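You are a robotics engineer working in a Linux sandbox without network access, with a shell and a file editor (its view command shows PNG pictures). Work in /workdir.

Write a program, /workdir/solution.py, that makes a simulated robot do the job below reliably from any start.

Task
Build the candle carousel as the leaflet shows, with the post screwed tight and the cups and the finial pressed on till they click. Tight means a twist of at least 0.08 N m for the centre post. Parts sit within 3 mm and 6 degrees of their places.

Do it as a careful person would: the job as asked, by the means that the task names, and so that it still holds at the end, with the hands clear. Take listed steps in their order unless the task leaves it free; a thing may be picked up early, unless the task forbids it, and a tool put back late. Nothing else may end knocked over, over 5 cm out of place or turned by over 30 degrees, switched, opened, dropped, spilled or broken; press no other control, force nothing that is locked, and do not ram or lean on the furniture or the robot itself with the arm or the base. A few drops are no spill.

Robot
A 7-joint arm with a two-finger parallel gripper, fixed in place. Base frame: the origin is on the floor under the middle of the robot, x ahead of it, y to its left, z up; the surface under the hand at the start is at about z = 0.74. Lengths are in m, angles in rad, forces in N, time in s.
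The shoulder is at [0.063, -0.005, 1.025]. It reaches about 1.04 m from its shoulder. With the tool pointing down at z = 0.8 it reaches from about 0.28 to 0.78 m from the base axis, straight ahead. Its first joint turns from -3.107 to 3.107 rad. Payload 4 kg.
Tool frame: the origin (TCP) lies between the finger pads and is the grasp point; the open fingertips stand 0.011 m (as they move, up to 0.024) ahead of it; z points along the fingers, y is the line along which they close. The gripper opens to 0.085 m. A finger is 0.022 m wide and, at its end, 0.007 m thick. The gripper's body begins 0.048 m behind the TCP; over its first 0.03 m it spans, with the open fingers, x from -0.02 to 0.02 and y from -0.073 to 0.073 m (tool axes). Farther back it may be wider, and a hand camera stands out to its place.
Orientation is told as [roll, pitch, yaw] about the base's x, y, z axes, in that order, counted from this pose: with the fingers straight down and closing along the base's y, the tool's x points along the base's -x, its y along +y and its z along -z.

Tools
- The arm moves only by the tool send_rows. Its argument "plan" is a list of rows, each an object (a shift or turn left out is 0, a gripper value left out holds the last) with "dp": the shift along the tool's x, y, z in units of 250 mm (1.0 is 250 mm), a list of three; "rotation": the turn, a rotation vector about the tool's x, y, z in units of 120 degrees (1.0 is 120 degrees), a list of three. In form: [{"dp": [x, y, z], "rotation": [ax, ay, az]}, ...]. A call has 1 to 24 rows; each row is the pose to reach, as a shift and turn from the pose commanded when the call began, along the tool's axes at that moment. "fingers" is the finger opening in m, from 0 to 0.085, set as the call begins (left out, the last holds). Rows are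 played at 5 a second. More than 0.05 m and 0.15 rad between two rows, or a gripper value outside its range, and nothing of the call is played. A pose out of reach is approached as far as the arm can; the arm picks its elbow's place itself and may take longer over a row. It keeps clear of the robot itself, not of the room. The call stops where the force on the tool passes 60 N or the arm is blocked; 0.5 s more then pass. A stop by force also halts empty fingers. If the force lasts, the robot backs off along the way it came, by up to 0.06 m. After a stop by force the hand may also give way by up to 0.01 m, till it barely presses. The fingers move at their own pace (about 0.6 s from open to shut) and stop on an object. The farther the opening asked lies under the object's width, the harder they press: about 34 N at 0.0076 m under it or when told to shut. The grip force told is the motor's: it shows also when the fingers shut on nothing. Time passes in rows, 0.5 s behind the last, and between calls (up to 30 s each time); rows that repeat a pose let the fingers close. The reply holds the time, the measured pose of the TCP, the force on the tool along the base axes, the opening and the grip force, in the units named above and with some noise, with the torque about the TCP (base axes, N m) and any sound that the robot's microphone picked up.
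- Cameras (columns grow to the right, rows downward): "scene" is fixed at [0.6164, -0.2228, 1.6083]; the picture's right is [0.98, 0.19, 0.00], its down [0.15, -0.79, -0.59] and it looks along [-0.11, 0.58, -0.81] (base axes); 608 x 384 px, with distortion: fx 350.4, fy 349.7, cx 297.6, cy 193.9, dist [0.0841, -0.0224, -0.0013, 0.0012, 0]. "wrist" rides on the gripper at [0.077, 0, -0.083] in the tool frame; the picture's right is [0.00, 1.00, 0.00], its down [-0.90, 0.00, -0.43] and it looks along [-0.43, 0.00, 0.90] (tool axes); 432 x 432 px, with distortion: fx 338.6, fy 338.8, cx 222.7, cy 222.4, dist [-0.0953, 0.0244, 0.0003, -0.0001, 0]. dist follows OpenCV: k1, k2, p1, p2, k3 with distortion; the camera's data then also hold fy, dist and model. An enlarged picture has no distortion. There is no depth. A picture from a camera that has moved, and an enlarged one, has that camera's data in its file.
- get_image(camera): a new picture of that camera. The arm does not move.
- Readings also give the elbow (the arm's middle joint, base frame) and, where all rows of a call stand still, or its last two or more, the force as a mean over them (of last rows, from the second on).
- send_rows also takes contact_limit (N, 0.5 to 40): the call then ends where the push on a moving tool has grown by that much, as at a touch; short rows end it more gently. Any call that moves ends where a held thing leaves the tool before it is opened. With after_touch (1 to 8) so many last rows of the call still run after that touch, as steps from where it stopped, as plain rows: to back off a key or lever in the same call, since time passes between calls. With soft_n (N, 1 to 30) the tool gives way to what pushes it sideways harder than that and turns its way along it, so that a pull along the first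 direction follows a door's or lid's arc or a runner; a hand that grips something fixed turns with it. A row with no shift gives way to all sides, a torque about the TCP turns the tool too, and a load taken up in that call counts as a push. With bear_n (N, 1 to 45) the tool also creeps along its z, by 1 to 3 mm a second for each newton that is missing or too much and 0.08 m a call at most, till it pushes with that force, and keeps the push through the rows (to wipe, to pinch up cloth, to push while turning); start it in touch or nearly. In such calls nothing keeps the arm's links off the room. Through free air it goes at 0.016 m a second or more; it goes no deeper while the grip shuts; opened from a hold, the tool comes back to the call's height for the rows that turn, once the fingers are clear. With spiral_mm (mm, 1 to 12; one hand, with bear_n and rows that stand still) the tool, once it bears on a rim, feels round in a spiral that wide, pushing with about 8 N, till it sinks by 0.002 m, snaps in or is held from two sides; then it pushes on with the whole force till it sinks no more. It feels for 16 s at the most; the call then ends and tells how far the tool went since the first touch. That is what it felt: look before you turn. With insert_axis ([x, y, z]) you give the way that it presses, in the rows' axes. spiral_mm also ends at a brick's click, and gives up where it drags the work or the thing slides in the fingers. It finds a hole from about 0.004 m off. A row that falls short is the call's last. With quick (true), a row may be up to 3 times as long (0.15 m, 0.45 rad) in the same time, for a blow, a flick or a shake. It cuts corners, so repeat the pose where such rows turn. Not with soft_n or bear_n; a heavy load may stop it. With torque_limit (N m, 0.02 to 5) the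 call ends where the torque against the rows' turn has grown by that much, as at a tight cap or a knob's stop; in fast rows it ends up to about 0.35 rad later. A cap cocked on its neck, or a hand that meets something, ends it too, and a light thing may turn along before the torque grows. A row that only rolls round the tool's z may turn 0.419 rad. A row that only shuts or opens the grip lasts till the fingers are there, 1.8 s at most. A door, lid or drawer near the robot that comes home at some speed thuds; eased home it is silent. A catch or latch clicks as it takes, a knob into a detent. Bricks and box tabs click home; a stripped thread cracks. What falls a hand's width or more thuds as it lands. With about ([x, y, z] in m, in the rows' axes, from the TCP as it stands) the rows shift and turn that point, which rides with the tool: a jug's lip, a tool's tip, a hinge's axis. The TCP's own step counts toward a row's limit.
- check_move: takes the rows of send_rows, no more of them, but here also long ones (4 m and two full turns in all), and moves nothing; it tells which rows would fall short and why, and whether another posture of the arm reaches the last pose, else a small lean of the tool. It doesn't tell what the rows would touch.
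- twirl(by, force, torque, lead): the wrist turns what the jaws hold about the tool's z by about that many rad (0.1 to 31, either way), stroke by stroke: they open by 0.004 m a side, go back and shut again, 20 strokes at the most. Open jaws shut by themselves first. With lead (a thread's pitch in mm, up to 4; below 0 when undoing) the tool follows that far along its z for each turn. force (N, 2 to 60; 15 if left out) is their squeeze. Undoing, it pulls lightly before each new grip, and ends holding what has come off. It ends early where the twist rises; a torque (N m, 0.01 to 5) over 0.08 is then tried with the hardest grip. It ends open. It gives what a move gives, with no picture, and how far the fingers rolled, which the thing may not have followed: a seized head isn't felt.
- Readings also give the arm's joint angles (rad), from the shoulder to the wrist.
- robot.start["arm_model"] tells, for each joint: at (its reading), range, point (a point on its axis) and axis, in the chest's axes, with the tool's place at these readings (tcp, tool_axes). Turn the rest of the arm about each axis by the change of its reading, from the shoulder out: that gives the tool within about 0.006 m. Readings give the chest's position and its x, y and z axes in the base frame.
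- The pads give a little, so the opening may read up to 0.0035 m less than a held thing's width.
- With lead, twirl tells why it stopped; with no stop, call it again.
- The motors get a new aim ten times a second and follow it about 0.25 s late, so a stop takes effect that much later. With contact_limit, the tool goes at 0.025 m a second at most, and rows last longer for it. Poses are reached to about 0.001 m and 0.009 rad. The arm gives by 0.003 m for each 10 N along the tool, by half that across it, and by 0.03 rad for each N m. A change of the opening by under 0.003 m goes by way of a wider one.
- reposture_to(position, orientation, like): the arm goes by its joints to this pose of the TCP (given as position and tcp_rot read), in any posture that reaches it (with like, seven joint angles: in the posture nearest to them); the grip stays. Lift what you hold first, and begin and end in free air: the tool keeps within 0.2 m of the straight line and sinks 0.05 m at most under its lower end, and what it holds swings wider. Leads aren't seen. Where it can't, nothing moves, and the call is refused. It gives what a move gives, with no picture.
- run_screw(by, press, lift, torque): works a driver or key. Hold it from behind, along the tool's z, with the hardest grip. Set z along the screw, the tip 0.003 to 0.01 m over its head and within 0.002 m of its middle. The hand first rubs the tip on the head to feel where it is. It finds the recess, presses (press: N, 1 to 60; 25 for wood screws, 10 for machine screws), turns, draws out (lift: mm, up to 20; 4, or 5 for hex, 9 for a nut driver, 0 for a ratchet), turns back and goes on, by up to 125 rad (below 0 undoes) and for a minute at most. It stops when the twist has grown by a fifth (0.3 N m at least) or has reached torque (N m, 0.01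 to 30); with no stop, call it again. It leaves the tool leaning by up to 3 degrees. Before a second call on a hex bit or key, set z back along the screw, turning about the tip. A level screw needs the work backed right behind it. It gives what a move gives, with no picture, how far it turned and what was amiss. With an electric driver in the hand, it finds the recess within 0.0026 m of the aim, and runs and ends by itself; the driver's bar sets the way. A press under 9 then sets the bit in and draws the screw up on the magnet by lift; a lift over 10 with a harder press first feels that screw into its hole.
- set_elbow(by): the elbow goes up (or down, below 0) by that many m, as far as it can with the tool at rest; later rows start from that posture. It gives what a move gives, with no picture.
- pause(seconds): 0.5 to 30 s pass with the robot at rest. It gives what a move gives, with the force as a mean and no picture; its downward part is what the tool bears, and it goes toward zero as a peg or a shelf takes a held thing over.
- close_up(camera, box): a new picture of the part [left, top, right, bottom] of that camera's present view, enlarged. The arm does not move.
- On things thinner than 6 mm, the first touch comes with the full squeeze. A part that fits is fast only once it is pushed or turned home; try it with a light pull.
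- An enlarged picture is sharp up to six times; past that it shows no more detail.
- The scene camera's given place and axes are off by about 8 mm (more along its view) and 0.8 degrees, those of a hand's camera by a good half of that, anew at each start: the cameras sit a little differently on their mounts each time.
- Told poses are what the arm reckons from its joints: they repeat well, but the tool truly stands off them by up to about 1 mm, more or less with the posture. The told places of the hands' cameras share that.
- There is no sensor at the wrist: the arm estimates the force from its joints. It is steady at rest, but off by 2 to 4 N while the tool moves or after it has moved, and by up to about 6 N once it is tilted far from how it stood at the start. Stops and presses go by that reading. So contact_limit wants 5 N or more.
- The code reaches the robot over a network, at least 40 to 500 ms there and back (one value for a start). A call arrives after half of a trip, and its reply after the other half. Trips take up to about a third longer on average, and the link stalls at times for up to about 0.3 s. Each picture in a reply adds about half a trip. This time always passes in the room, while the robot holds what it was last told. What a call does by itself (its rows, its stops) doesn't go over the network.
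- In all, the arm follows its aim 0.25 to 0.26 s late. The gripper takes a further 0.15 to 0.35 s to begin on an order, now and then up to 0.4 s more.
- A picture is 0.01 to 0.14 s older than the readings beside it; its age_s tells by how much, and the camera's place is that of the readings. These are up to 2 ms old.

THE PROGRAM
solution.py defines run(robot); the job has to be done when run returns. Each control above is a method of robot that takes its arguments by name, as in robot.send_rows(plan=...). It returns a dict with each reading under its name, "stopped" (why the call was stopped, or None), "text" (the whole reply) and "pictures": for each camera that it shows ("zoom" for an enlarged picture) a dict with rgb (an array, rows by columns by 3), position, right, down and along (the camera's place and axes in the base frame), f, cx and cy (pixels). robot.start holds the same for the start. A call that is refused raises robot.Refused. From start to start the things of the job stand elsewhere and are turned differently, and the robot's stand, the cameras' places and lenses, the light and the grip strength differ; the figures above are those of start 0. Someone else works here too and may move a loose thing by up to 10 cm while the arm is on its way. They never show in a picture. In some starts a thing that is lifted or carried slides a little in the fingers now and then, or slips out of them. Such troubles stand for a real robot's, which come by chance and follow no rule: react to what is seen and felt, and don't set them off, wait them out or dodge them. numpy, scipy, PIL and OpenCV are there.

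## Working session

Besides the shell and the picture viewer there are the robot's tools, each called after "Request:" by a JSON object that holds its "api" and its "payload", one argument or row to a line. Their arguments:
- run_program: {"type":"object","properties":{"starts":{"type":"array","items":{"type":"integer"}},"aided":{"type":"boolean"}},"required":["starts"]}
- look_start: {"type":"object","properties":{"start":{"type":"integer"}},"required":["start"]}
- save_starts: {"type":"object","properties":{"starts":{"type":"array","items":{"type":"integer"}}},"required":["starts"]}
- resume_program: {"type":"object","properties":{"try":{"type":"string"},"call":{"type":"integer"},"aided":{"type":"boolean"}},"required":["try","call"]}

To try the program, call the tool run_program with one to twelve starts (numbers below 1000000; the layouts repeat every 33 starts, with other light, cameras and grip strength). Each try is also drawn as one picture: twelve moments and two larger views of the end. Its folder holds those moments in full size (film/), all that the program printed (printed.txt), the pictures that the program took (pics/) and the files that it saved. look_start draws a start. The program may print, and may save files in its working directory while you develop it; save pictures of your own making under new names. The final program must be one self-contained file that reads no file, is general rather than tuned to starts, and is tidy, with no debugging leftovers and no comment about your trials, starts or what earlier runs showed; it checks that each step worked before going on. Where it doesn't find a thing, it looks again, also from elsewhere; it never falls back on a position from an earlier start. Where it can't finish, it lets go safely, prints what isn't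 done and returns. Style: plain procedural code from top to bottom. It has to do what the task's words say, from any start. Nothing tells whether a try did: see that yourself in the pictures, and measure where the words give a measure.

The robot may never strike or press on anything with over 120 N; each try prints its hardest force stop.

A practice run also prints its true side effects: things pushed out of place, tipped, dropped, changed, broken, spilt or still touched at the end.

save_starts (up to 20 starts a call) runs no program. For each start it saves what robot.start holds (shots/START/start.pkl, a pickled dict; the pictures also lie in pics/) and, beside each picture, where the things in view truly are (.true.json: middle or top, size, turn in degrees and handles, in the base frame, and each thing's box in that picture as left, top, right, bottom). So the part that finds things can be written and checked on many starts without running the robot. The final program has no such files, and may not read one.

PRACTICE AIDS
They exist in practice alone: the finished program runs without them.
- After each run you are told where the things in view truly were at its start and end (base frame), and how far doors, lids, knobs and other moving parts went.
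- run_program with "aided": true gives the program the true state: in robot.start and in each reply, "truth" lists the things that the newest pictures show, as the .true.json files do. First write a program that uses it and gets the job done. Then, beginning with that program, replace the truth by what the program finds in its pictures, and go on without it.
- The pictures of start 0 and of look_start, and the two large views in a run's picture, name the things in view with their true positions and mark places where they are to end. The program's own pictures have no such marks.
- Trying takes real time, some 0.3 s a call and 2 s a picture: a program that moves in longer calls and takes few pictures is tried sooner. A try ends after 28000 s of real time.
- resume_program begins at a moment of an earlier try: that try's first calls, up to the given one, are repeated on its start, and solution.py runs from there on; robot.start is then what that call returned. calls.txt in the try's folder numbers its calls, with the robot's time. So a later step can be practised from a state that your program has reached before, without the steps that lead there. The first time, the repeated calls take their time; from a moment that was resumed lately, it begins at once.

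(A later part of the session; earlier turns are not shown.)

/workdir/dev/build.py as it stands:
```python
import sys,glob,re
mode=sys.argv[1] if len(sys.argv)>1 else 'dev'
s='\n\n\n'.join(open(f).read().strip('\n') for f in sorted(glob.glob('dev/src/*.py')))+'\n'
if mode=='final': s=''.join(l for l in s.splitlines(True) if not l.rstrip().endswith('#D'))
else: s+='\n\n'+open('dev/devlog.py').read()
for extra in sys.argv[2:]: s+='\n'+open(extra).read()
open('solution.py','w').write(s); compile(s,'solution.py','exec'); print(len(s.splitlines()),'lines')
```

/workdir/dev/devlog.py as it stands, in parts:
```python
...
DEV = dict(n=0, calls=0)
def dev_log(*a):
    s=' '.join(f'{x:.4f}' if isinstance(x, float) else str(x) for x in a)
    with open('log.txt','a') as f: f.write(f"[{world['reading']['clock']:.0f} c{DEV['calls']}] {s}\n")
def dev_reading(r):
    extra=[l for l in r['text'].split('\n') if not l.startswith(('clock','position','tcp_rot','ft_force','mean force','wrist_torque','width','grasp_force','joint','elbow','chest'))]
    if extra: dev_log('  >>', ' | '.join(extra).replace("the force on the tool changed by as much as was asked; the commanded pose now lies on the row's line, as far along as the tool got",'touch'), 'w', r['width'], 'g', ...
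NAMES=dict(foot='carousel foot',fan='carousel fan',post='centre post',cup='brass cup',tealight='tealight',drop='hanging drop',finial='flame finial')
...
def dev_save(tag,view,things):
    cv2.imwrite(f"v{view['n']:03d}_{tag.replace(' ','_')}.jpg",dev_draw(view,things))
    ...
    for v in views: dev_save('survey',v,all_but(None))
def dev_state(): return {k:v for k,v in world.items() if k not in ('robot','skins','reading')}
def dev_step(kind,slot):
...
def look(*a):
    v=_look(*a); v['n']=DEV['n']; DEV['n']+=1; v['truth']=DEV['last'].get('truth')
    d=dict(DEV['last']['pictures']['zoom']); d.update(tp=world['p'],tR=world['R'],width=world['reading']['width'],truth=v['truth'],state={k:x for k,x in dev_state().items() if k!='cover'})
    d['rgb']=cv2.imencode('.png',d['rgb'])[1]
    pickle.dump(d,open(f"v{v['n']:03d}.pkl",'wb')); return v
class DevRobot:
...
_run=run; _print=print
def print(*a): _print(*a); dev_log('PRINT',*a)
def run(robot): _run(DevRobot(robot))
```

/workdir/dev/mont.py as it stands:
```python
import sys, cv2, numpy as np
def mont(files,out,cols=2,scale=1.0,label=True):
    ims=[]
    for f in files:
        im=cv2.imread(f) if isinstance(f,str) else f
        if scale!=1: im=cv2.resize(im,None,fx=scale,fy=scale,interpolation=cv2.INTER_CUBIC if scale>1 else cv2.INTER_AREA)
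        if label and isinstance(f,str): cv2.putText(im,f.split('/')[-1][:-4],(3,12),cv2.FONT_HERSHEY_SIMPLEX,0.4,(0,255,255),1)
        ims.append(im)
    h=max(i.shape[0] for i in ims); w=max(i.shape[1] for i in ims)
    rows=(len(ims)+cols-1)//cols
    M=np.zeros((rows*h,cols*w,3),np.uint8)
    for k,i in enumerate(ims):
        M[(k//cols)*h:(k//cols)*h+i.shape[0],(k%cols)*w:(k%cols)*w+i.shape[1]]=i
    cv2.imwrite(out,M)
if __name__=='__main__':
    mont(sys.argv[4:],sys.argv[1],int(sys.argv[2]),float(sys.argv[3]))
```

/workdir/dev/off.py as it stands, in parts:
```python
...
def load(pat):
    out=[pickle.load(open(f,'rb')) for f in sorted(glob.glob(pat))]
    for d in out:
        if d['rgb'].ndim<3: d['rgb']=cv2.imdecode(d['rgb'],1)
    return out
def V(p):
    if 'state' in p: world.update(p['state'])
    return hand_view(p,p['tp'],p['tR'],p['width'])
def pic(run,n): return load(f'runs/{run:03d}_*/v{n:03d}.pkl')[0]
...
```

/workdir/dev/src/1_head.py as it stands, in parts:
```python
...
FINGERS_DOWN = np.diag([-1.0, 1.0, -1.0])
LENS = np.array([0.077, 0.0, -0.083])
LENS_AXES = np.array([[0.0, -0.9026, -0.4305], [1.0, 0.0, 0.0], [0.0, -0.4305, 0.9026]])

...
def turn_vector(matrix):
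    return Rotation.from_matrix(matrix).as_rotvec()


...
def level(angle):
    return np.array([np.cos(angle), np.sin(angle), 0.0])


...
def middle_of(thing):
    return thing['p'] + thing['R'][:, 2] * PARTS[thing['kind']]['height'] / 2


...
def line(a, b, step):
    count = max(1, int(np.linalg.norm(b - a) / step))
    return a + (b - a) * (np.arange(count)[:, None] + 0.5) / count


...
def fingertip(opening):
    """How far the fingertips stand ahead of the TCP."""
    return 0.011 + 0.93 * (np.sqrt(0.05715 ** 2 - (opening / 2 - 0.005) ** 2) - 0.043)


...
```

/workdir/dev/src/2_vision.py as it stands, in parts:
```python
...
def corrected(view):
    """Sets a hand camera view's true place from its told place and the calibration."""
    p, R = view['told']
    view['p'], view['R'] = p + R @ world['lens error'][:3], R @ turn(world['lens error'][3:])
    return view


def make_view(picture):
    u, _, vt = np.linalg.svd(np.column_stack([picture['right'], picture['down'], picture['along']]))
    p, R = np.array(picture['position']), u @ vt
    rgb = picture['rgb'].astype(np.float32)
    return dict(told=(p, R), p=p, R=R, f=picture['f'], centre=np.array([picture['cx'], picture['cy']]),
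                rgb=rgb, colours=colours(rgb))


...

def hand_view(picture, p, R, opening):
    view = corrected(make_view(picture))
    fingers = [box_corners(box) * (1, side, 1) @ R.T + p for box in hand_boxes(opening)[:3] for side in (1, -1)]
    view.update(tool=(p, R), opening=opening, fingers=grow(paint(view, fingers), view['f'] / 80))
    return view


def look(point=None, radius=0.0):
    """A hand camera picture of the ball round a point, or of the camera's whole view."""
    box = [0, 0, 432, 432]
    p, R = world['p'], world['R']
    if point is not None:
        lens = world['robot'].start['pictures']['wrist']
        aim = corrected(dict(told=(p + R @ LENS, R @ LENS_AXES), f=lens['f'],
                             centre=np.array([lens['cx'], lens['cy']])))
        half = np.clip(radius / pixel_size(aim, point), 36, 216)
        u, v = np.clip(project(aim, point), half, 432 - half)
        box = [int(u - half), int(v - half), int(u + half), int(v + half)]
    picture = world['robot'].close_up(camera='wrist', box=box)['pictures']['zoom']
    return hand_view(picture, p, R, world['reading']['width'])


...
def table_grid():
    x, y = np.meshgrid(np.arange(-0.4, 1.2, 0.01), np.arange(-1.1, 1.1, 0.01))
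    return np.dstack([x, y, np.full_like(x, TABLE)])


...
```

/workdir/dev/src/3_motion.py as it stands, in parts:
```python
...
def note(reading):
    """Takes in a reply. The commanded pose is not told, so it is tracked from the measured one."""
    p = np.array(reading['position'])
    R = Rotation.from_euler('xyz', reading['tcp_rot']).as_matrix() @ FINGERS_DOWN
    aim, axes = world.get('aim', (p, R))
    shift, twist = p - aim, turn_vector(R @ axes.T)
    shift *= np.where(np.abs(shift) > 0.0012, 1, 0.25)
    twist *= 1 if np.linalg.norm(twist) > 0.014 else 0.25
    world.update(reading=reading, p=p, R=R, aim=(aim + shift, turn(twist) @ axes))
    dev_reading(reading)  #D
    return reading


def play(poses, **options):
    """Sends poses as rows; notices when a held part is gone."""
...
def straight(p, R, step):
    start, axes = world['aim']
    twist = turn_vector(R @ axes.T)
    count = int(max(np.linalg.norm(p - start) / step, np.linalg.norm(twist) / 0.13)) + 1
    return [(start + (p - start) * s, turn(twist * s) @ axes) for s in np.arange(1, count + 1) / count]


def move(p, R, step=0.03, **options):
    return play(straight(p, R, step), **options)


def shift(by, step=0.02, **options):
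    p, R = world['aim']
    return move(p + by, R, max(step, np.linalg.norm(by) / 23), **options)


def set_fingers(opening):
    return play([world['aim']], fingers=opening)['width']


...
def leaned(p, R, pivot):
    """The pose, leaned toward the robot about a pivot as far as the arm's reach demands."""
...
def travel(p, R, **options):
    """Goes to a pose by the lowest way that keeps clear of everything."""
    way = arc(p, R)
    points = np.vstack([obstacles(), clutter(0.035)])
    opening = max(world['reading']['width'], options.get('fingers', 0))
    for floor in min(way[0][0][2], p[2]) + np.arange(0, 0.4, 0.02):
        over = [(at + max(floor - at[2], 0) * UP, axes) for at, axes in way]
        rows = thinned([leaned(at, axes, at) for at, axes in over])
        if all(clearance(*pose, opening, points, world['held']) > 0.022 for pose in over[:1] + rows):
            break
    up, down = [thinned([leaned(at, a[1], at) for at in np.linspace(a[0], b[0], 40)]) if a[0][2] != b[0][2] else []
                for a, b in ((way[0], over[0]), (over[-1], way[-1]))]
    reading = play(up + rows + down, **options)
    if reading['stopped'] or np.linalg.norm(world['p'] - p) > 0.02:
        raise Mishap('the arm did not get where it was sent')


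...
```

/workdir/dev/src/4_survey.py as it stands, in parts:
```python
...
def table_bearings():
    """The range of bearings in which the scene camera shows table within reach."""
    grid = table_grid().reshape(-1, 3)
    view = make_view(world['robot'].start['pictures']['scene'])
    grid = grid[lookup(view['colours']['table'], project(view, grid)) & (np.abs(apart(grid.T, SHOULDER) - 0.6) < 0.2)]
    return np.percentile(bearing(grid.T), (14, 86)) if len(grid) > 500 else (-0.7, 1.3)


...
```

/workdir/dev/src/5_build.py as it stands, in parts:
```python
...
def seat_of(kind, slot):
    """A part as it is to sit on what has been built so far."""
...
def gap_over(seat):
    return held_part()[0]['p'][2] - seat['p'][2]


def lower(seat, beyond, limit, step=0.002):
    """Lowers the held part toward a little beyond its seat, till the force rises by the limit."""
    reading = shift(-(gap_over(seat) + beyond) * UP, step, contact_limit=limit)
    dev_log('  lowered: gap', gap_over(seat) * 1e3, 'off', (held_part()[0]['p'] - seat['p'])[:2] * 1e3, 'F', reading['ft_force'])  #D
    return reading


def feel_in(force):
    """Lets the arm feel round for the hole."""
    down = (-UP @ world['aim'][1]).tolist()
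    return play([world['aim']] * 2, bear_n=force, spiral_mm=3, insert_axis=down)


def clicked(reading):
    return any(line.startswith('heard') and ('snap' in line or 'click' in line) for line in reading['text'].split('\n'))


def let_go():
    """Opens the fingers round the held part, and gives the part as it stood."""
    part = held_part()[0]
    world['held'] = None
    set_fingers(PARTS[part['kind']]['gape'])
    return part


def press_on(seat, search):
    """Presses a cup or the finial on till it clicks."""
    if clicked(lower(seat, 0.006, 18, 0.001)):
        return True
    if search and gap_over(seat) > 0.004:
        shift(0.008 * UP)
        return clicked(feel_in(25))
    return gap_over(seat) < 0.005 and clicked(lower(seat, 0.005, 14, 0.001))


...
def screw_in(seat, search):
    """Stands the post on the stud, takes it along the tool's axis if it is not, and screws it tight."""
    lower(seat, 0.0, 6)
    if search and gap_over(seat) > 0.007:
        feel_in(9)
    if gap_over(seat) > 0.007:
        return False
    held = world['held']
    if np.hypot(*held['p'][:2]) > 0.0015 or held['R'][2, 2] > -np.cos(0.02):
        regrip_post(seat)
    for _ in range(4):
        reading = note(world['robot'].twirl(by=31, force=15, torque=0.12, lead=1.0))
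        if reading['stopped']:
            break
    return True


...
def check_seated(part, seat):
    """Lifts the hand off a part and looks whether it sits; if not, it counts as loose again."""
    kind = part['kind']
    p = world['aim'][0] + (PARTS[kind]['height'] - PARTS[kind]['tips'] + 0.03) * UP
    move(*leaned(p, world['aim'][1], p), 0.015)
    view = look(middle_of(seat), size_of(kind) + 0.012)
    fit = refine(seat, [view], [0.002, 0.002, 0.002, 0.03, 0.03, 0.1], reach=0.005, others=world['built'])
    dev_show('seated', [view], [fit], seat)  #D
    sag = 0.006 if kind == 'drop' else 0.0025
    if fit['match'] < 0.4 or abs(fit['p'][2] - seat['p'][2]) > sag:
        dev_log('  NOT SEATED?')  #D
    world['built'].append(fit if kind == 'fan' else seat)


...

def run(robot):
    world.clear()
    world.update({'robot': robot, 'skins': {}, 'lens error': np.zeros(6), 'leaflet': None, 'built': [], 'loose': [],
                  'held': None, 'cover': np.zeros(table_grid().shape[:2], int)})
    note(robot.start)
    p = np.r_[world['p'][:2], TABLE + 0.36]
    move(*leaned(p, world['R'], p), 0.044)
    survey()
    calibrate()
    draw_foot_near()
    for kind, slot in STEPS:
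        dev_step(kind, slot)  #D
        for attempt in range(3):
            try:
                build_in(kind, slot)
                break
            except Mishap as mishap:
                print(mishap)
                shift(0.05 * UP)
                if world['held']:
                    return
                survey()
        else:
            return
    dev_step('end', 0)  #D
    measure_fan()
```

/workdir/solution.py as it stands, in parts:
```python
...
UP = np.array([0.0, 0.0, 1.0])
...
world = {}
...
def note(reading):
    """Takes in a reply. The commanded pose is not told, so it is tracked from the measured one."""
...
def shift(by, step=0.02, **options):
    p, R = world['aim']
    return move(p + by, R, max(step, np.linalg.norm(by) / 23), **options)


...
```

View /workdir/tmp/a.png

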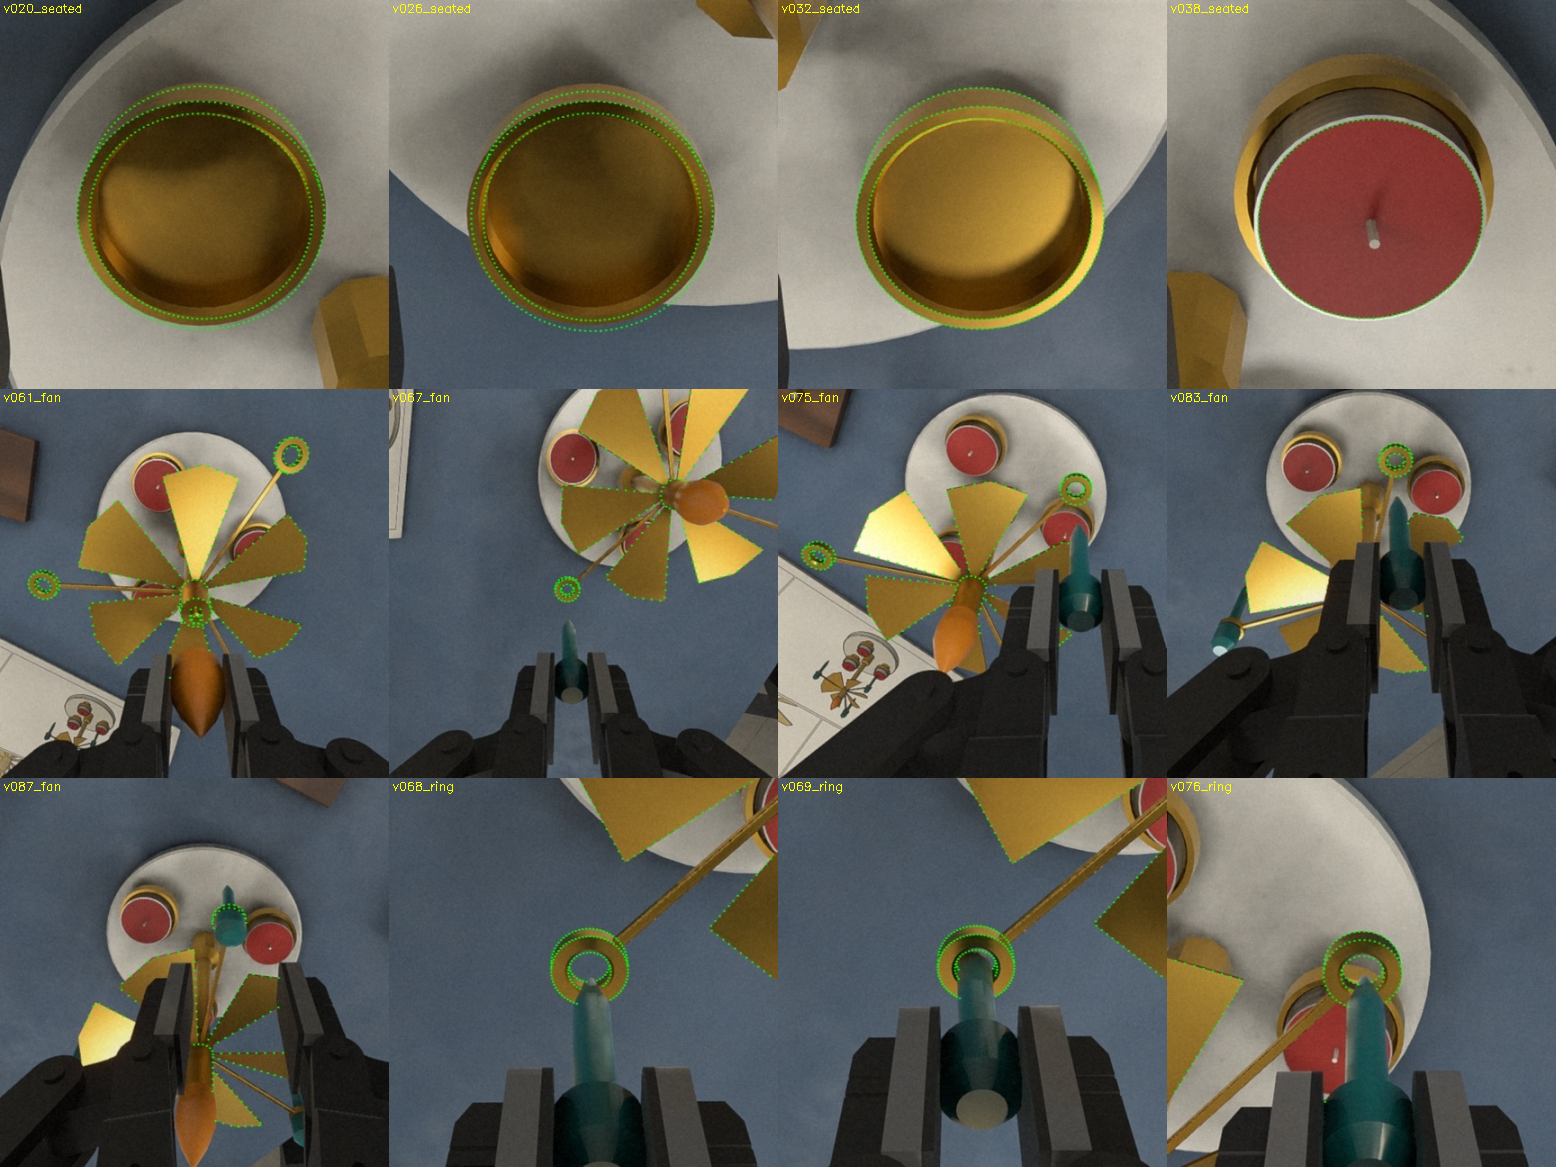

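View /workdir/runs/010_start3/film.png

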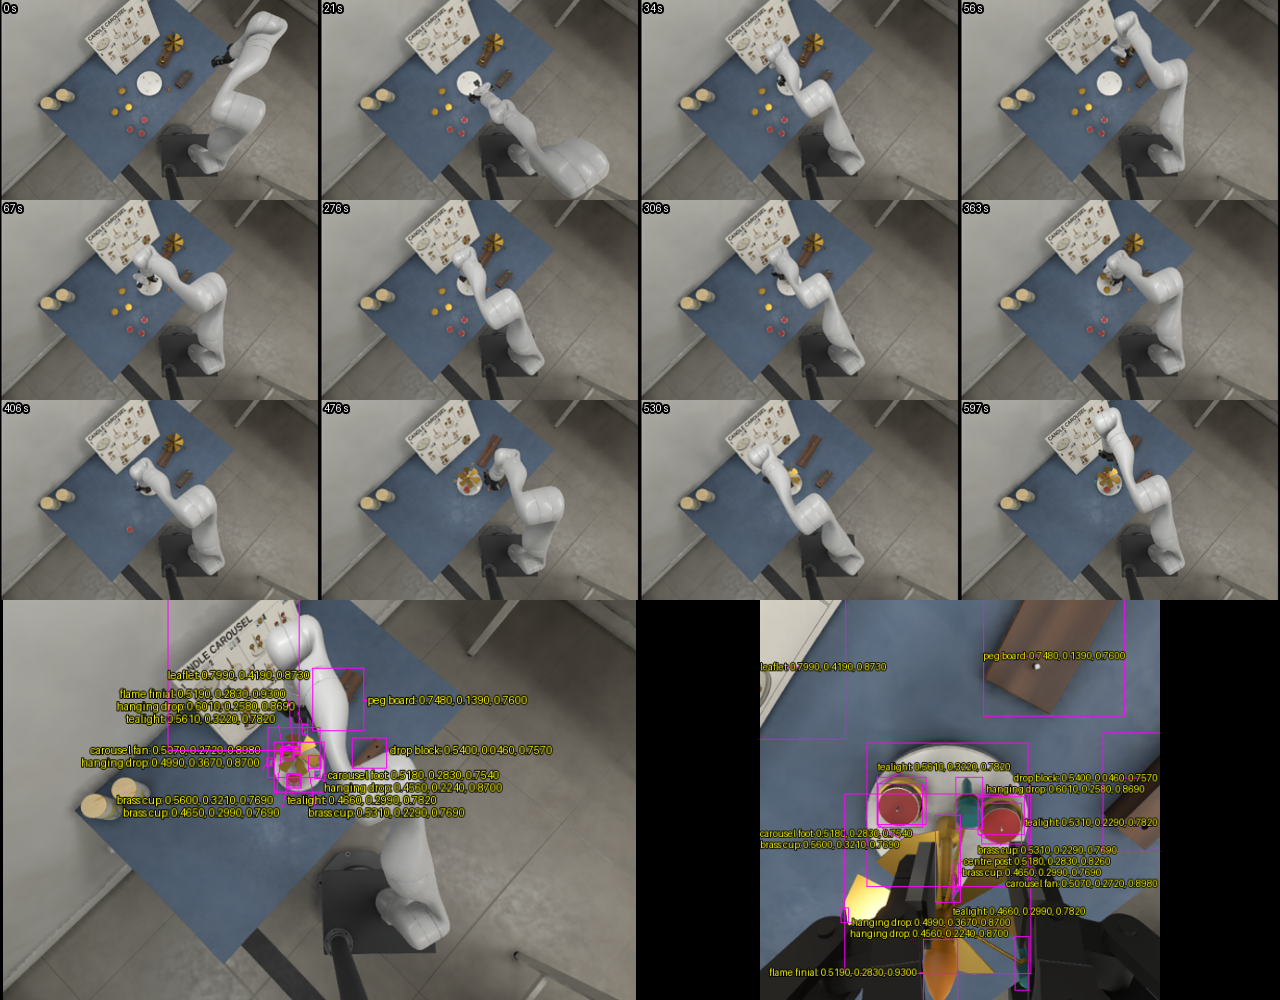

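```bash
cd /workdir; cat > dev/t3.py <<'EOF'
from off import *
P=load('runs/010*/v*.pkl'); D=[]
for i,p in enumerate(P):
    v=make_view(p); cp,cR=v['told']
    D.append(np.r_[((cp-p['tp'])@p['tR']-LENS)*1e3,turn_vector((p['tR']@LENS_AXES).T@cR)*1e3])
D=np.array(D); print(np.median(D,0),D.std(0)); print(P[0].keys(),P[0]['position'],P[0]['right'],P[0].get('age_s'))
for i in list(range(9,27))+[42,60,66]: print(i,D[i].round(2))
EOF
python3 dev/t3.py; sed -n 50,60p runs/010_start3/calls.txt | cut -c1-300
```

```text
[-0.3778 -0.3408  0.5843  0.2508 -0.6918 -0.2632] [0.4917 0.5611 0.3353 0.9047 0.9662 0.9631]
dict_keys(['position', 'right', 'down', 'along', 'f', 'cx', 'cy', 'age_s', 'rgb', 'tp', 'tR', 'width', 'truth', 'state']) [ 0.5805 -0.0378  1.2604] [-0.0746 -0.9972 -0.0004] 0.049
9 [ 0.38  0.59  0.95 -0.25  0.34 -0.9 ]
10 [0.52 0.59 0.65 0.85 0.35 0.05]
11 [ 0.52  0.61  0.18  1.76 -0.14  0.61]
12 [ 0.13  0.59  0.73  1.12 -0.03  0.34]
13 [ 0.07  0.5   0.83  1.14 -0.19  0.26]
14 [-0.69 -0.05  0.91  0.04 -0.82  0.32]
15 [-0.22 -0.69  0.46 -0.7   0.24 -0.28]
16 [-0.73 -0.06  1.35 -0.65  0.42 -0.68]
17 [-0.93 -0.23  0.65 -0.37 -1.4  -1.  ]
18 [-0.79 -0.73  0.58 -1.   -0.83 -0.55]
19 [-0.69 -0.73  0.78 -1.36 -0.81 -0.33]
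20 [-0.39 -0.54  0.68  0.38 -1.26 -0.24]
21 [-0.57 -0.32  0.35  1.2  -2.03  0.04]
22 [ 0.14  0.47  0.65  1.78 -2.26 -0.07]
23 [-0.5  -0.49  0.6  -0.22 -0.67  0.74]
24 [-0.98 -1.5   0.84  0.25 -1.29  1.56]
25 [-0.88 -1.48  0.94 -0.14 -1.91  1.77]
26 [-0.06 -0.54  0.7  -0.34 -1.16 -0.17]
42 [-0.44 -1.51  0.4   2.47  1.32 -2.78]
60 [-0.77  0.52  0.53 -0.13 -0.8   0.51]
66 [-0.62 -0.16  0.02  0.49 -0.9   0.09]
50 292.8 s send_rows
51 296.3 s send_rows
52 296.6 s close_up
53 297.2 s close_up
54 299.2 s send_rows
55 300.2 s send_rows
56 304.6 s send_rows
57 306.5 s send_rows
58 308.1 s send_rows
59 308.4 s close_up
60 312.0 s send_rows
```

```bash
cd /workdir; cat > dev/t3.py <<'EOF'
from off import *
for pat in ('runs/010*/v*.pkl','runs/004*/*.pkl'):
    P=load(pat); A=[];b=[]
    for i,p in enumerate(P):
        v=make_view(p); cp,cR=v['told']
        A.append(np.c_[cR@LENS_AXES.T,np.eye(3)]); b.append(cp-p['tp'])
    x=np.linalg.lstsq(np.vstack(A),np.concatenate(b),rcond=None)[0]; r=(np.concatenate(b)-np.vstack(A)@x).reshape(-1,3)*1e3
    print(x*1e3,r.std(0))
    for i in list(range(0,27))+[42]: print(i,r[i].round(2),P[i]['tp'])
EOF
python3 dev/t3.py | head -32
```

```text
[ 76.8803   0.0052 -82.6378  -0.2995   0.6951  -0.2064] [0.2833 0.2833 0.3215]
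0 [-0.36 -0.29  0.15] [ 0.559  -0.0365  1.1498]
1 [ 0.15 -0.42  0.25] [0.4517 0.3109 1.1502]
2 [-0.06  0.12 -0.  ] [0.1381 0.4932 1.1505]
3 [-0.05 -0.03  0.25] [0.4303 0.2297 0.9143]
4 [-0.1  -0.54 -0.02] [0.5216 0.2874 0.868 ]
5 [ 0.04 -0.45  0.29] [0.5218 0.2913 0.9634]
6 [ 0.05  0.12 -0.09] [0.5194 0.2837 0.8499]
7 [0.16 0.16 0.09] [0.5217 0.2794 0.9637]
8 [-0.01 -0.24  0.6 ] [0.5357 0.2806 0.8576]
9 [ 0.03  0.07 -0.36] [0.6694 0.1922 0.9796]
10 [ 0.02  0.2  -0.15] [0.6679 0.1888 0.9238]
11 [-0.07  0.2   0.26] [0.6682 0.1894 0.8568]
12 [ 0.33 -0.03 -0.25] [0.5175 0.2826 0.9132]
13 [ 0.32 -0.14 -0.35] [0.5175 0.2826 0.9132]
14 [-0.   -0.19 -0.35] [0.5168 0.2838 0.9533]
15 [ 0.64 -0.11  0.17] [0.328  0.5148 0.8486]
16 [-0.18 -0.24 -0.74] [0.3284 0.5155 0.7942]
17 [-0.07  0.14 -0.06] [0.3271 0.515  0.77  ]
18 [-0.44  0.12  0.06] [0.5613 0.3211 0.8346]
19 [-0.37  0.13 -0.11] [0.5613 0.3211 0.8346]
20 [ 0.07 -0.02 -0.14] [0.5605 0.3211 0.826 ]
21 [-0.05 -0.15  0.13] [0.3584 0.424  0.8484]
22 [ 0.7  -0.93 -0.22] [0.3558 0.4252 0.7939]
23 [-0.1  -0.11 -0.02] [0.3568 0.4244 0.7712]
24 [-0.9   0.78 -0.3 ] [0.4654 0.2988 0.8354]
25 [-0.84  0.84 -0.37] [0.4654 0.2988 0.8354]
26 [ 0.18 -0.04 -0.11] [0.4656 0.2992 0.8271]
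42 [-0.27  0.46 -0.01] [0.4648 0.2989 0.8519]
[ 76.8652  -0.0574 -83.5151  -0.1237   0.7586  -0.9704] [0.1928 0.2834 0.5004]
0 [-0.08 -0.46  0.21] [0.5217 0.2827 0.9617]
1 [-0.27  0.44  0.25] [0.4772 0.3437 0.9787]
```

```bash
cd /workdir; python3 - <<'EOF'
f='dev/src/2_vision.py'; s=open(f).read()
s=s.replace("lens = world['robot'].start['pictures']['wrist']","lens = world['first pictures']['wrist']")
open(f,'w').write(s)
f='dev/src/4_survey.py'; s=open(f).read()
s=s.replace("world['robot'].start['pictures']['scene']","world['first pictures']['scene']")
open(f,'w').write(s)
f='dev/src/5_build.py'; s=open(f).read()
s=s.replace("'held': None, 'cover'","'first pictures': robot.start['pictures'], 'held': None, 'cover'")
open(f,'w').write(s)
EOF
cat > dev/resume.py <<'EOF'
# usage: resume.py statefile(pkl of picture or state) body.py  -> solution.py that loads the state and runs body(robot)
import sys,pickle,base64,zlib,subprocess,re
d=pickle.load(open(sys.argv[1],'rb')); st=d.get('state',d)
n=int(re.search(r'start(\d+)',sys.argv[1]).group(1))
if 'first pictures' not in st:
    import os,glob
    f=os.path.dirname(sys.argv[1])+'/first.pkl'
    st['first pictures']=pickle.load(open(f,'rb')) if os.path.exists(f) else pickle.load(open(f'shots/{n}/start.pkl','rb'))['pictures']
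blob=base64.b64encode(zlib.compress(pickle.dumps(st))).decode()
open('tmp/res.py','w').write(open(sys.argv[2]).read()+f'''
def run(robot):
    import base64,zlib
    robot=DevRobot(robot)
    world.update({{'robot':robot,'skins':{{}},'cover':np.zeros(table_grid().shape[:2],int)}}); world.update(pickle.loads(zlib.decompress(base64.b64decode("{blob}"))))
    world.pop('aim',None); note(robot.start); body(robot)
''')
subprocess.run(['python3','dev/build.py','dev','tmp/res.py'])
EOF
python3 - <<'EOF'
f='/workdir/dev/devlog.py'; s=open(f).read()
s=s.replace("('robot','skins','reading')","('robot','skins','reading','first pictures')")
s=s.replace("def run(robot): _run(DevRobot(robot))","def run(robot):\n    pickle.dump(robot.start['pictures'],open('first.pkl','wb')); _run(DevRobot(robot))")
s+='''def dev_truth(tag,kind,p):
    v=look(p,0.035); T=[x for x in v['truth'] or [] if x['name']==NAMES[kind]]; r=world['reading']
    x=min(T,key=lambda x:np.linalg.norm(x['centre']-p)) if T else None
    dev_save(tag,v,[]); dev_log(tag,'z',world['p'][2],'F',r['ft_force'],'rot',r['tcp_rot'],x and (x['centre'],x['tilt'],x['foot_top_z']))
'''
open(f,'w').write(s)
EOF
cat > tmp/body.py <<'EOF'
def body(robot):
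    seat=seat_of('cup',0)
    dev_truth('start','cup',seat['p']); dev_log(list(DEV['last'].keys()),DEV['last']['text'])
    for d in (0.006,0.002,0.002,0.002,0.002,0.002,0.002):
        shift(-d*UP,0.001,contact_limit=18); dev_truth('press','cup',seat['p'])
    let_go(); dev_truth('open','cup',seat['p'])
    shift(0.005*UP); dev_truth('up','cup',seat['p'])
    shift(0.03*UP); dev_truth('up','cup',seat['p'])
    robot.pause(seconds=5); dev_truth('later','cup',seat['p'])
EOF
python3 dev/resume.py runs/010_start3/v019.pkl tmp/body.py
```

```text
1360 lines
```

Request:
{"api": "resume_program", "payload": {
  "try": "010_start3",
  "call": 55,
  "aided": true
}}

```text
start 3: the program ran to its end; ended at 327 s after 23 calls; force stops 0; side effects: none; picture: runs/011_start3/film.png
truly, at the start (base frame, m): carousel foot middle [0.518, 0.283, 0.754], turned -47.0 degrees; tealight middle [0.268, 0.32, 0.749], turned 135.0 degrees; tealight middle [0.21, 0.415, 0.749], turned 52.0 degrees; tealight middle [0.182, 0.339, 0.749], turned -32.0 degrees; carousel fan middle [0.792, 0.095, 0.783], turned -32.0 degrees; hanging drop middle [0.506, 0.076, 0.777], turned -41.0 degrees; hanging drop middle [0.539, 0.046, 0.777], turned -41.0 degrees; hanging drop middle [0.573, 0.015, 0.778], turned -41.0 degrees; brass cup middle [0.467, 0.469, 0.752], turned -92.0 degrees; brass cup middle [0.327, 0.515, 0.752], turned 27.0 degrees; brass cup middle [0.356, 0.424, 0.752], turned -23.0 degrees; centre post middle [0.668, 0.189, 0.822], turned -32.0 degrees; flame finial middle [0.47, 0.155, 0.758], turned 161.0 degrees; drop block middle [0.539, 0.046, 0.757], turned -41.0 degrees; peg board middle [0.749, 0.139, 0.76], turned -32.0 degrees
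truly, at the end (base frame, m): carousel foot middle [0.518, 0.283, 0.754], turned -47.0 degrees; tealight middle [0.268, 0.32, 0.749], turned 135.0 degrees; tealight middle [0.21, 0.415, 0.749], turned 52.0 degrees; tealight middle [0.182, 0.339, 0.749], turned -32.0 degrees; carousel fan middle [0.792, 0.095, 0.783], turned -32.0 degrees; hanging drop middle [0.573, 0.015, 0.778], turned -41.0 degrees; brass cup middle [0.467, 0.469, 0.752], turned -92.0 degrees; brass cup middle [0.56, 0.321, 0.769], turned 71.0 degrees; brass cup middle [0.356, 0.424, 0.752], turned -23.0 degrees; centre post middle [0.518, 0.283, 0.826], turned -27.0 degrees; leaflet middle [0.799, 0.419, 0.873], turned -48.0 degrees; peg board middle [0.749, 0.139, 0.76], turned -32.0 degrees; drop block middle [0.539, 0.046, 0.757], turned -41.0 degrees
```

```bash
cd /workdir; d=$(ls -d runs/* | tail -1); cat $d/log.txt | cut -c1-330
```

```text
[300 c1] start z 0.7979 F [-0.7, -1.5, 0.7] rot [0.0, 0.003, 3.128] ([0.56, 0.322, 0.78], 0, [0.768, 0.792])
[300 c1] ['stopped', 'text', '2.69 times; it has an f, cx and cy of its own', 'truth', 'pictures'] 2.69 times; it has an f, cx and cy of its own
[303 c3] press z 0.7930 F [0.0, -1.5, 4.0] rot [0.004, 0.001, 3.136] ([0.559, 0.321, 0.775], 2, [0.762, 0.788])
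[305 c5] press z 0.7917 F [0.1, -1.2, 6.8] rot [0.002, 0.001, 3.136] ([0.559, 0.321, 0.774], 2, [0.761, 0.787])
[307 c7] press z 0.7913 F [-0.4, -1.8, 8.3] rot [0.002, 0.001, 3.136] ([0.559, 0.321, 0.774], 2, [0.76, 0.787])
[309 c9] press z 0.7901 F [-1.7, -2.8, 10.3] rot [0.002, 0.001, 3.136] ([0.559, 0.321, 0.772], 2, [0.759, 0.786])
[311 c11] press z 0.7896 F [-2.4, -3.2, 12.1] rot [0.002, 0.001, 3.136] ([0.56, 0.321, 0.772], 3, [0.758, 0.785])
[312 c13] press z 0.7875 F [-1.7, -2.6, 11.0] rot [0.002, 0.001, 3.136] ([0.56, 0.321, 0.77], 5, [0.755, 0.784])
[314 c14]   >> heard: snap w 0.0448 g 22.7000 q [ 0.58  0.93  0.03  1.25 -0.02  0.96 -0.56]
[314 c15] press z 0.7867 F [-2.6, -3.0, 12.9] rot [0.002, 0.003, 3.136] ([0.56, 0.321, 0.769], 5, [0.754, 0.783])
[317 c17] open z 0.7867 F [-0.2, -0.7, 2.9] rot [0.002, 0.001, 3.136] ([0.56, 0.321, 0.769], 5, [0.755, 0.783])
[318 c19] up z 0.7844 F [-0.2, -0.9, 2.8] rot [0.002, 0.001, 3.136] ([0.56, 0.321, 0.769], 5, [0.755, 0.783])
[320 c21] up z 0.8153 F [-0.4, -2.0, 0.0] rot [0.002, 0.003, 3.136] ([0.56, 0.321, 0.769], 5, [0.755, 0.783])
[320 c23] later z 0.8153 F [-0.4, -2.0, 0.0] rot [0.002, 0.003, 3.136] ([0.56, 0.321, 0.769], 5, [0.755, 0.783])
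```

```bash
cd /workdir; cat > tmp/body.py <<'EOF'
def body(robot):
    seat=seat_of('cup',0)
    for d in (0.018,0.003,0.003,0.003,0.003):
        shift(-d*UP,0.001,contact_limit=18); dev_truth('press','cup',seat['p'])
    for d in (0.004,0.004,0.004):
        shift(d*UP,0.002); dev_truth('ease','cup',seat['p'])
    let_go(); dev_truth('open','cup',seat['p'])
    shift(0.005*UP); dev_truth('up','cup',seat['p'])
    shift(0.03*UP); dev_truth('up','cup',seat['p'])
EOF
python3 dev/resume.py runs/010_start3/v019.pkl tmp/body.py
```

```text
1360 lines
```

Request:
{"api": "resume_program", "payload": {
  "try": "010_start3",
  "call": 55,
  "aided": true
}}

```text
start 3: the program ran to its end; ended at 325 s after 22 calls; force stops 0; side effects: none; picture: runs/012_start3/film.png
truly, at the start (base frame, m): carousel foot middle [0.518, 0.283, 0.754], turned -47.0 degrees; tealight middle [0.268, 0.32, 0.749], turned 135.0 degrees; tealight middle [0.21, 0.415, 0.749], turned 52.0 degrees; tealight middle [0.182, 0.339, 0.749], turned -32.0 degrees; carousel fan middle [0.792, 0.095, 0.783], turned -32.0 degrees; hanging drop middle [0.506, 0.076, 0.777], turned -41.0 degrees; hanging drop middle [0.539, 0.046, 0.777], turned -41.0 degrees; hanging drop middle [0.573, 0.015, 0.778], turned -41.0 degrees; brass cup middle [0.467, 0.469, 0.752], turned -92.0 degrees; brass cup middle [0.327, 0.515, 0.752], turned 27.0 degrees; brass cup middle [0.356, 0.424, 0.752], turned -23.0 degrees; centre post middle [0.668, 0.189, 0.822], turned -32.0 degrees; flame finial middle [0.47, 0.155, 0.758], turned 161.0 degrees; drop block middle [0.539, 0.046, 0.757], turned -41.0 degrees; peg board middle [0.749, 0.139, 0.76], turned -32.0 degrees
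truly, at the end (base frame, m): carousel foot middle [0.518, 0.283, 0.754], turned -47.0 degrees; tealight middle [0.268, 0.32, 0.749], turned 135.0 degrees; tealight middle [0.21, 0.415, 0.749], turned 52.0 degrees; tealight middle [0.182, 0.339, 0.749], turned -32.0 degrees; carousel fan middle [0.792, 0.095, 0.783], turned -32.0 degrees; hanging drop middle [0.573, 0.015, 0.778], turned -41.0 degrees; brass cup middle [0.467, 0.469, 0.752], turned -92.0 degrees; brass cup middle [0.559, 0.321, 0.768], turned 74.0 degrees; brass cup middle [0.356, 0.424, 0.752], turned -23.0 degrees; centre post middle [0.518, 0.283, 0.826], turned -27.0 degrees; leaflet middle [0.799, 0.419, 0.873], turned -48.0 degrees; peg board middle [0.749, 0.139, 0.76], turned -32.0 degrees; drop block middle [0.539, 0.046, 0.757], turned -41.0 degrees
```

```bash
cd /workdir; d=$(ls -d runs/* | tail -1); cat $d/log.txt | cut -c1-330
```

```text
[305 c2] press z 0.7885 F [-3.3, -3.6, 15.2] rot [-0.002, 0.007, 3.128] ([0.56, 0.321, 0.771], 8, [0.755, 0.787])
[307 c4] press z 0.7871 F [-3.3, -4.0, 16.7] rot [-0.002, 0.009, 3.128] ([0.561, 0.321, 0.77], 10, [0.753, 0.787])
[309 c6] press z 0.7851 F [-3.9, -5.6, 18.5] rot [-0.001, 0.011, 3.126] ([0.56, 0.321, 0.77], 8, [0.754, 0.785])
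[311 c7]   >> heard: snap w 0.0445 g 21.7000 q [ 0.58  0.94  0.03  1.26 -0.03  0.94 -0.56]
[311 c8] press z 0.7809 F [-4.7, -5.0, 18.8] rot [-0.002, 0.004, 3.131] ([0.559, 0.321, 0.768], 0, [0.756, 0.78])
[313 c10] press z 0.7786 F [-5.1, -4.0, 19.2] rot [-0.004, 0.004, 3.129] ([0.559, 0.321, 0.768], 0, [0.756, 0.78])
[315 c12] ease z 0.7783 F [-2.0, -2.5, 12.5] rot [-0.002, 0.004, 3.133] ([0.559, 0.321, 0.768], 0, [0.756, 0.78])
[317 c14] ease z 0.7783 F [0.0, -0.9, 6.1] rot [-0.002, 0.004, 3.133] ([0.559, 0.321, 0.768], 0, [0.756, 0.78])
[319 c16] ease z 0.7783 F [2.6, 0.5, -0.2] rot [-0.002, 0.002, 3.133] ([0.559, 0.321, 0.768], 0, [0.756, 0.78])
[322 c18] open z 0.7782 F [-1.6, -1.2, 3.0] rot [-0.002, 0.002, 3.134] ([0.559, 0.321, 0.768], 0, [0.756, 0.78])
[323 c20] up z 0.7855 F [-0.9, -0.7, 0.9] rot [-0.002, 0.002, 3.134] ([0.559, 0.321, 0.768], 0, [0.756, 0.78])
[325 c22] up z 0.8147 F [0.3, -0.2, 0.5] rot [-0.002, 0.002, 3.134] ([0.559, 0.321, 0.768], 0, [0.756, 0.78])
```

```bash
cd /workdir; cat > tmp/body.py <<'EOF'
def body(robot):
    seat=seat_of('cup',0)
    shift(-0.018*UP,0.001,contact_limit=18); dev_truth('press','cup',seat['p'])
    shift(0.006*UP)
    let_go(); dev_truth('open','cup',seat['p'])
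    shift(0.03*UP); set_fingers(0.0)
    R=world['aim'][1]
    move(seat['p']+(0.016+0.008+fingertip(0))*UP,R)
    for d in (0.008,0.003,0.003,0.003,0.003,0.003):
        shift(-d*UP,0.001,contact_limit=25); dev_truth('thumb','cup',seat['p'])
    shift(0.04*UP); dev_truth('up','cup',seat['p'])
EOF
python3 dev/resume.py runs/010_start3/v019.pkl tmp/body.py
```

```text
1362 lines
```

Request:
{"api": "resume_program", "payload": {
  "try": "010_start3",
  "call": 55,
  "aided": true
}}

```text
start 3: the program ran to its end; ended at 328 s after 22 calls; force stops 0; side effects: none; picture: runs/013_start3/film.png
truly, at the start (base frame, m): carousel foot middle [0.518, 0.283, 0.754], turned -47.0 degrees; tealight middle [0.268, 0.32, 0.749], turned 135.0 degrees; tealight middle [0.21, 0.415, 0.749], turned 52.0 degrees; tealight middle [0.182, 0.339, 0.749], turned -32.0 degrees; carousel fan middle [0.792, 0.095, 0.783], turned -32.0 degrees; hanging drop middle [0.506, 0.076, 0.777], turned -41.0 degrees; hanging drop middle [0.539, 0.046, 0.777], turned -41.0 degrees; hanging drop middle [0.573, 0.015, 0.778], turned -41.0 degrees; brass cup middle [0.467, 0.469, 0.752], turned -92.0 degrees; brass cup middle [0.327, 0.515, 0.752], turned 27.0 degrees; brass cup middle [0.356, 0.424, 0.752], turned -23.0 degrees; centre post middle [0.668, 0.189, 0.822], turned -32.0 degrees; flame finial middle [0.47, 0.155, 0.758], turned 161.0 degrees; drop block middle [0.539, 0.046, 0.757], turned -41.0 degrees; peg board middle [0.749, 0.139, 0.76], turned -32.0 degrees
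truly, at the end (base frame, m): carousel foot middle [0.518, 0.283, 0.754], turned -47.0 degrees; tealight middle [0.268, 0.32, 0.749], turned 135.0 degrees; tealight middle [0.21, 0.415, 0.749], turned 52.0 degrees; tealight middle [0.182, 0.339, 0.749], turned -32.0 degrees; carousel fan middle [0.792, 0.095, 0.783], turned -32.0 degrees; hanging drop middle [0.573, 0.015, 0.778], turned -41.0 degrees; brass cup middle [0.467, 0.469, 0.752], turned -92.0 degrees; brass cup middle [0.559, 0.321, 0.768], turned 71.0 degrees; brass cup middle [0.356, 0.424, 0.752], turned -23.0 degrees; centre post middle [0.518, 0.283, 0.826], turned -27.0 degrees; leaflet middle [0.799, 0.419, 0.873], turned -48.0 degrees; peg board middle [0.749, 0.139, 0.76], turned -32.0 degrees; drop block middle [0.539, 0.046, 0.757], turned -41.0 degrees
```

```bash
cd /workdir; d=$(ls -d runs/* | tail -1); cat $d/log.txt | cut -c1-330
```

```text
[305 c1]   >> heard: snap w 0.0448 g 22.8000 q [ 0.58  0.93  0.03  1.26 -0.03  0.95 -0.56]
[305 c2] press z 0.7865 F [-1.7, -2.4, 11.4] rot [-0.002, 0.007, 3.128] ([0.56, 0.321, 0.769], 5, [0.755, 0.783])
[308 c5] open z 0.7860 F [-1.5, -0.8, 1.2] rot [0.0, -0.002, 3.136] ([0.56, 0.321, 0.769], 4, [0.755, 0.783])
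[315 c10] thumb z 0.7976 F [-1.9, -0.8, 5.3] rot [-0.002, -0.002, 3.136] ([0.559, 0.321, 0.769], 3, [0.755, 0.782])
[317 c12] thumb z 0.7966 F [-4.4, -1.5, 8.5] rot [-0.002, -0.003, 3.136] ([0.559, 0.321, 0.769], 1, [0.756, 0.781])
[320 c14] thumb z 0.7960 F [-5.4, -2.9, 12.1] rot [-0.002, -0.002, 3.136] ([0.559, 0.321, 0.768], 1, [0.756, 0.781])
[322 c16] thumb z 0.7958 F [-6.4, -3.9, 15.6] rot [-0.002, 0.0, 3.136] ([0.559, 0.321, 0.768], 0, [0.756, 0.78])
[324 c18] thumb z 0.7957 F [-8.0, -5.1, 20.3] rot [-0.002, 0.0, 3.136] ([0.559, 0.321, 0.768], 0, [0.756, 0.78])
[326 c20] thumb z 0.7956 F [-9.7, -6.3, 25.1] rot [-0.003, 0.0, 3.137] ([0.559, 0.321, 0.768], 0, [0.756, 0.78])
[328 c22] up z 0.8214 F [-0.8, -0.2, 1.0] rot [-0.002, 0.0, 3.137] ([0.559, 0.321, 0.768], 0, [0.756, 0.78])
```

```bash
cd /workdir; cat > dev/t3.py <<'EOF'
from off import *
for n in range(8):
    s=pickle.load(open(f'shots/{n}/start.pkl','rb')); cp,cR=make_view(s['pictures']['wrist'])['told']; R=cR@LENS_AXES.T
    print(n,(cp-R@LENS-s['position'])*1e3, turn_vector(R@(Rotation.from_euler('xyz',s['tcp_rot']).as_matrix()@FINGERS_DOWN).T)*1e3)
EOF
python3 dev/t3.py
python3 - <<'EOF'
def sub(f,a,b,n=1):
    s=open(f).read(); assert a in s,(f,a); open(f,'w').write(s.replace(a,b) if n==0 else s.replace(a,b,n))
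V='dev/src/2_vision.py'; M='dev/src/3_motion.py'; B='dev/src/5_build.py'
sub(V,'''def hand_view(picture, p, R, opening):
    view = corrected(make_view(picture))
''','''def tool_pose(view):
    """The tool's pose when a hand camera picture was taken."""
    p, R = view['told']
    return p - R @ LENS_AXES.T @ LENS, R @ LENS_AXES.T


def hand_view(picture, opening):
    view = corrected(make_view(picture))
    p, R = tool_pose(view)
''')
sub(V,'''    return hand_view(picture, p, R, world['reading']['width'])
''','''    view = hand_view(picture, world['reading']['width'])
    world['p'], world['R'] = view['tool']
    world['reading error'] += 0.2 * (world['reading']['position'] - world['p'] - world['reading error'])
    return view
''')
sub(M,"    p = np.array(reading['position'])\n","    p = reading['position'] - world['reading error']\n")
sub(M,'''    return play(straight(p, R, step), **options)''','''    return play(straight(p, R, step) + [(p, R)], **options)''')
sub(M,"np.linalg.norm(by) / 23","np.linalg.norm(by) / 22")
sub(M,"play(up + rows + down, **options)","play(up + rows + down + [leaned(p, R, p)], **options)")
sub(B,"    note(robot.start)\n","    world['reading error'] = robot.start['position'] - tool_pose(make_view(robot.start['pictures']['wrist']))[0]\n    note(robot.start)\n")
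sub('dev/off.py',"hand_view(p,p['tp'],p['tR'],p['width'])","hand_view(p,p['width'])")
sub('dev/src/1_head.py',"LENS_AXES = np.array([[0.0, -0.9026, -0.4305], [1.0, 0.0, 0.0], [0.0, -0.4305, 0.9026]])","LENS_AXES = Rotation.from_euler('zy', (np.pi / 2, -0.445)).as_matrix()")
sub(B,'''    if clicked(lower(seat, 0.006, 18, 0.001)):
        return True
    if search and gap_over(seat) > 0.004:
        shift(0.008 * UP)
        return clicked(feel_in(25))
    return gap_over(seat) < 0.005 and clicked(lower(seat, 0.005, 14, 0.001))
''','''    world['clicked'] = False
    lower(seat, 0.006, 15, 0.001)
    if search and not world['clicked'] and gap_over(seat) > 0.005:
        shift(0.010 * UP)
        feel_in(16)
    if seat['kind'] == 'finial' and not world['clicked'] and gap_over(seat) < 0.005:
        lower(seat, 0.005, 10, 0.001)
    return world['clicked'] or gap_over(seat) < 0.005


def press_home(seat):
    """Presses on a cup's floor with the shut fingertips, which also sets it level."""
    R = world['aim'][1]
    tips = np.array([np.clip(-0.03 * R[2, 0], -0.005, 0.005), 0, fingertip(0.0)])
    p = seat['p'] + 0.016 * UP - R @ tips
    set_fingers(0.0)
    move(p + 0.012 * UP, R, 0.015)
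    shift(-0.03 * UP, 0.0015, contact_limit=22)
    if not world['clicked']:
        shift(-0.01 * UP, 0.001, contact_limit=12)
    dev_log('  thumb', (world['p'] - p) * 1e3, world['reading']['ft_force'], world['clicked'])  #D
    shift(0.035 * UP, 0.01)
''')
sub(B,'''def clicked(reading):
    return any(line.startswith('heard') and ('snap' in line or 'click' in line) for line in reading['text'].split('\\n'))


''','')
sub(M,'''    dev_reading(reading)  #D
''','''    if any(sound in str(reading.get('heard')) for sound in ('snap', 'click')):
        world['clicked'] = True
    dev_reading(reading)  #D
''')
sub(B,'''    move(*leaned(p, world['aim'][1], p), 0.015)
    view = look(middle_of(seat)''','''    move(*leaned(p, world['aim'][1], p), 0.015)
    if kind == 'cup':
        press_home(seat)
    view = look(middle_of(seat)''')
sub(B,"for _ in range(4):\n        reading = note","for _ in range(5):\n        reading = note")
sub(B,'''                if world['held']:
                    return
''','''                dev_save('mishap', look(), [])  #D
                if world['held']:
                    return
''')
EOF
python3 -c "
import sys; sys.path.insert(0,'dev')
from off import *; print(LENS_AXES)"; python3 dev/build.py dev
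```

```text
0 [-0.5665 -0.1364 -0.2551] [-0.715   1.0118 -0.1433]
1 [ 0.712  -0.4713 -0.4041] [0.0651 0.4504 1.0078]
2 [ 0.3527  0.6265 -0.5524] [ 0.5881 -0.6276 -0.2895]
3 [-0.0363  0.6291 -0.4421] [ 0.62   -0.7615  0.4113]
4 [ 0.067  -0.3535 -0.7318] [0.6958 0.4041 1.1527]
5 [ 0.4377  0.0486 -0.2663] [-1.5857  1.554  -1.1151]
6 [ 0.1561  0.2374 -0.3417] [ 0.0414  0.5377 -0.195 ]
7 [ 0.3117  0.1878 -0.5041] [-0.2111 -0.5493 -0.5229]
[[ 0.     -0.9026 -0.4305]
 [ 1.      0.      0.    ]
 [ 0.     -0.4305  0.9026]]
1372 lines
```

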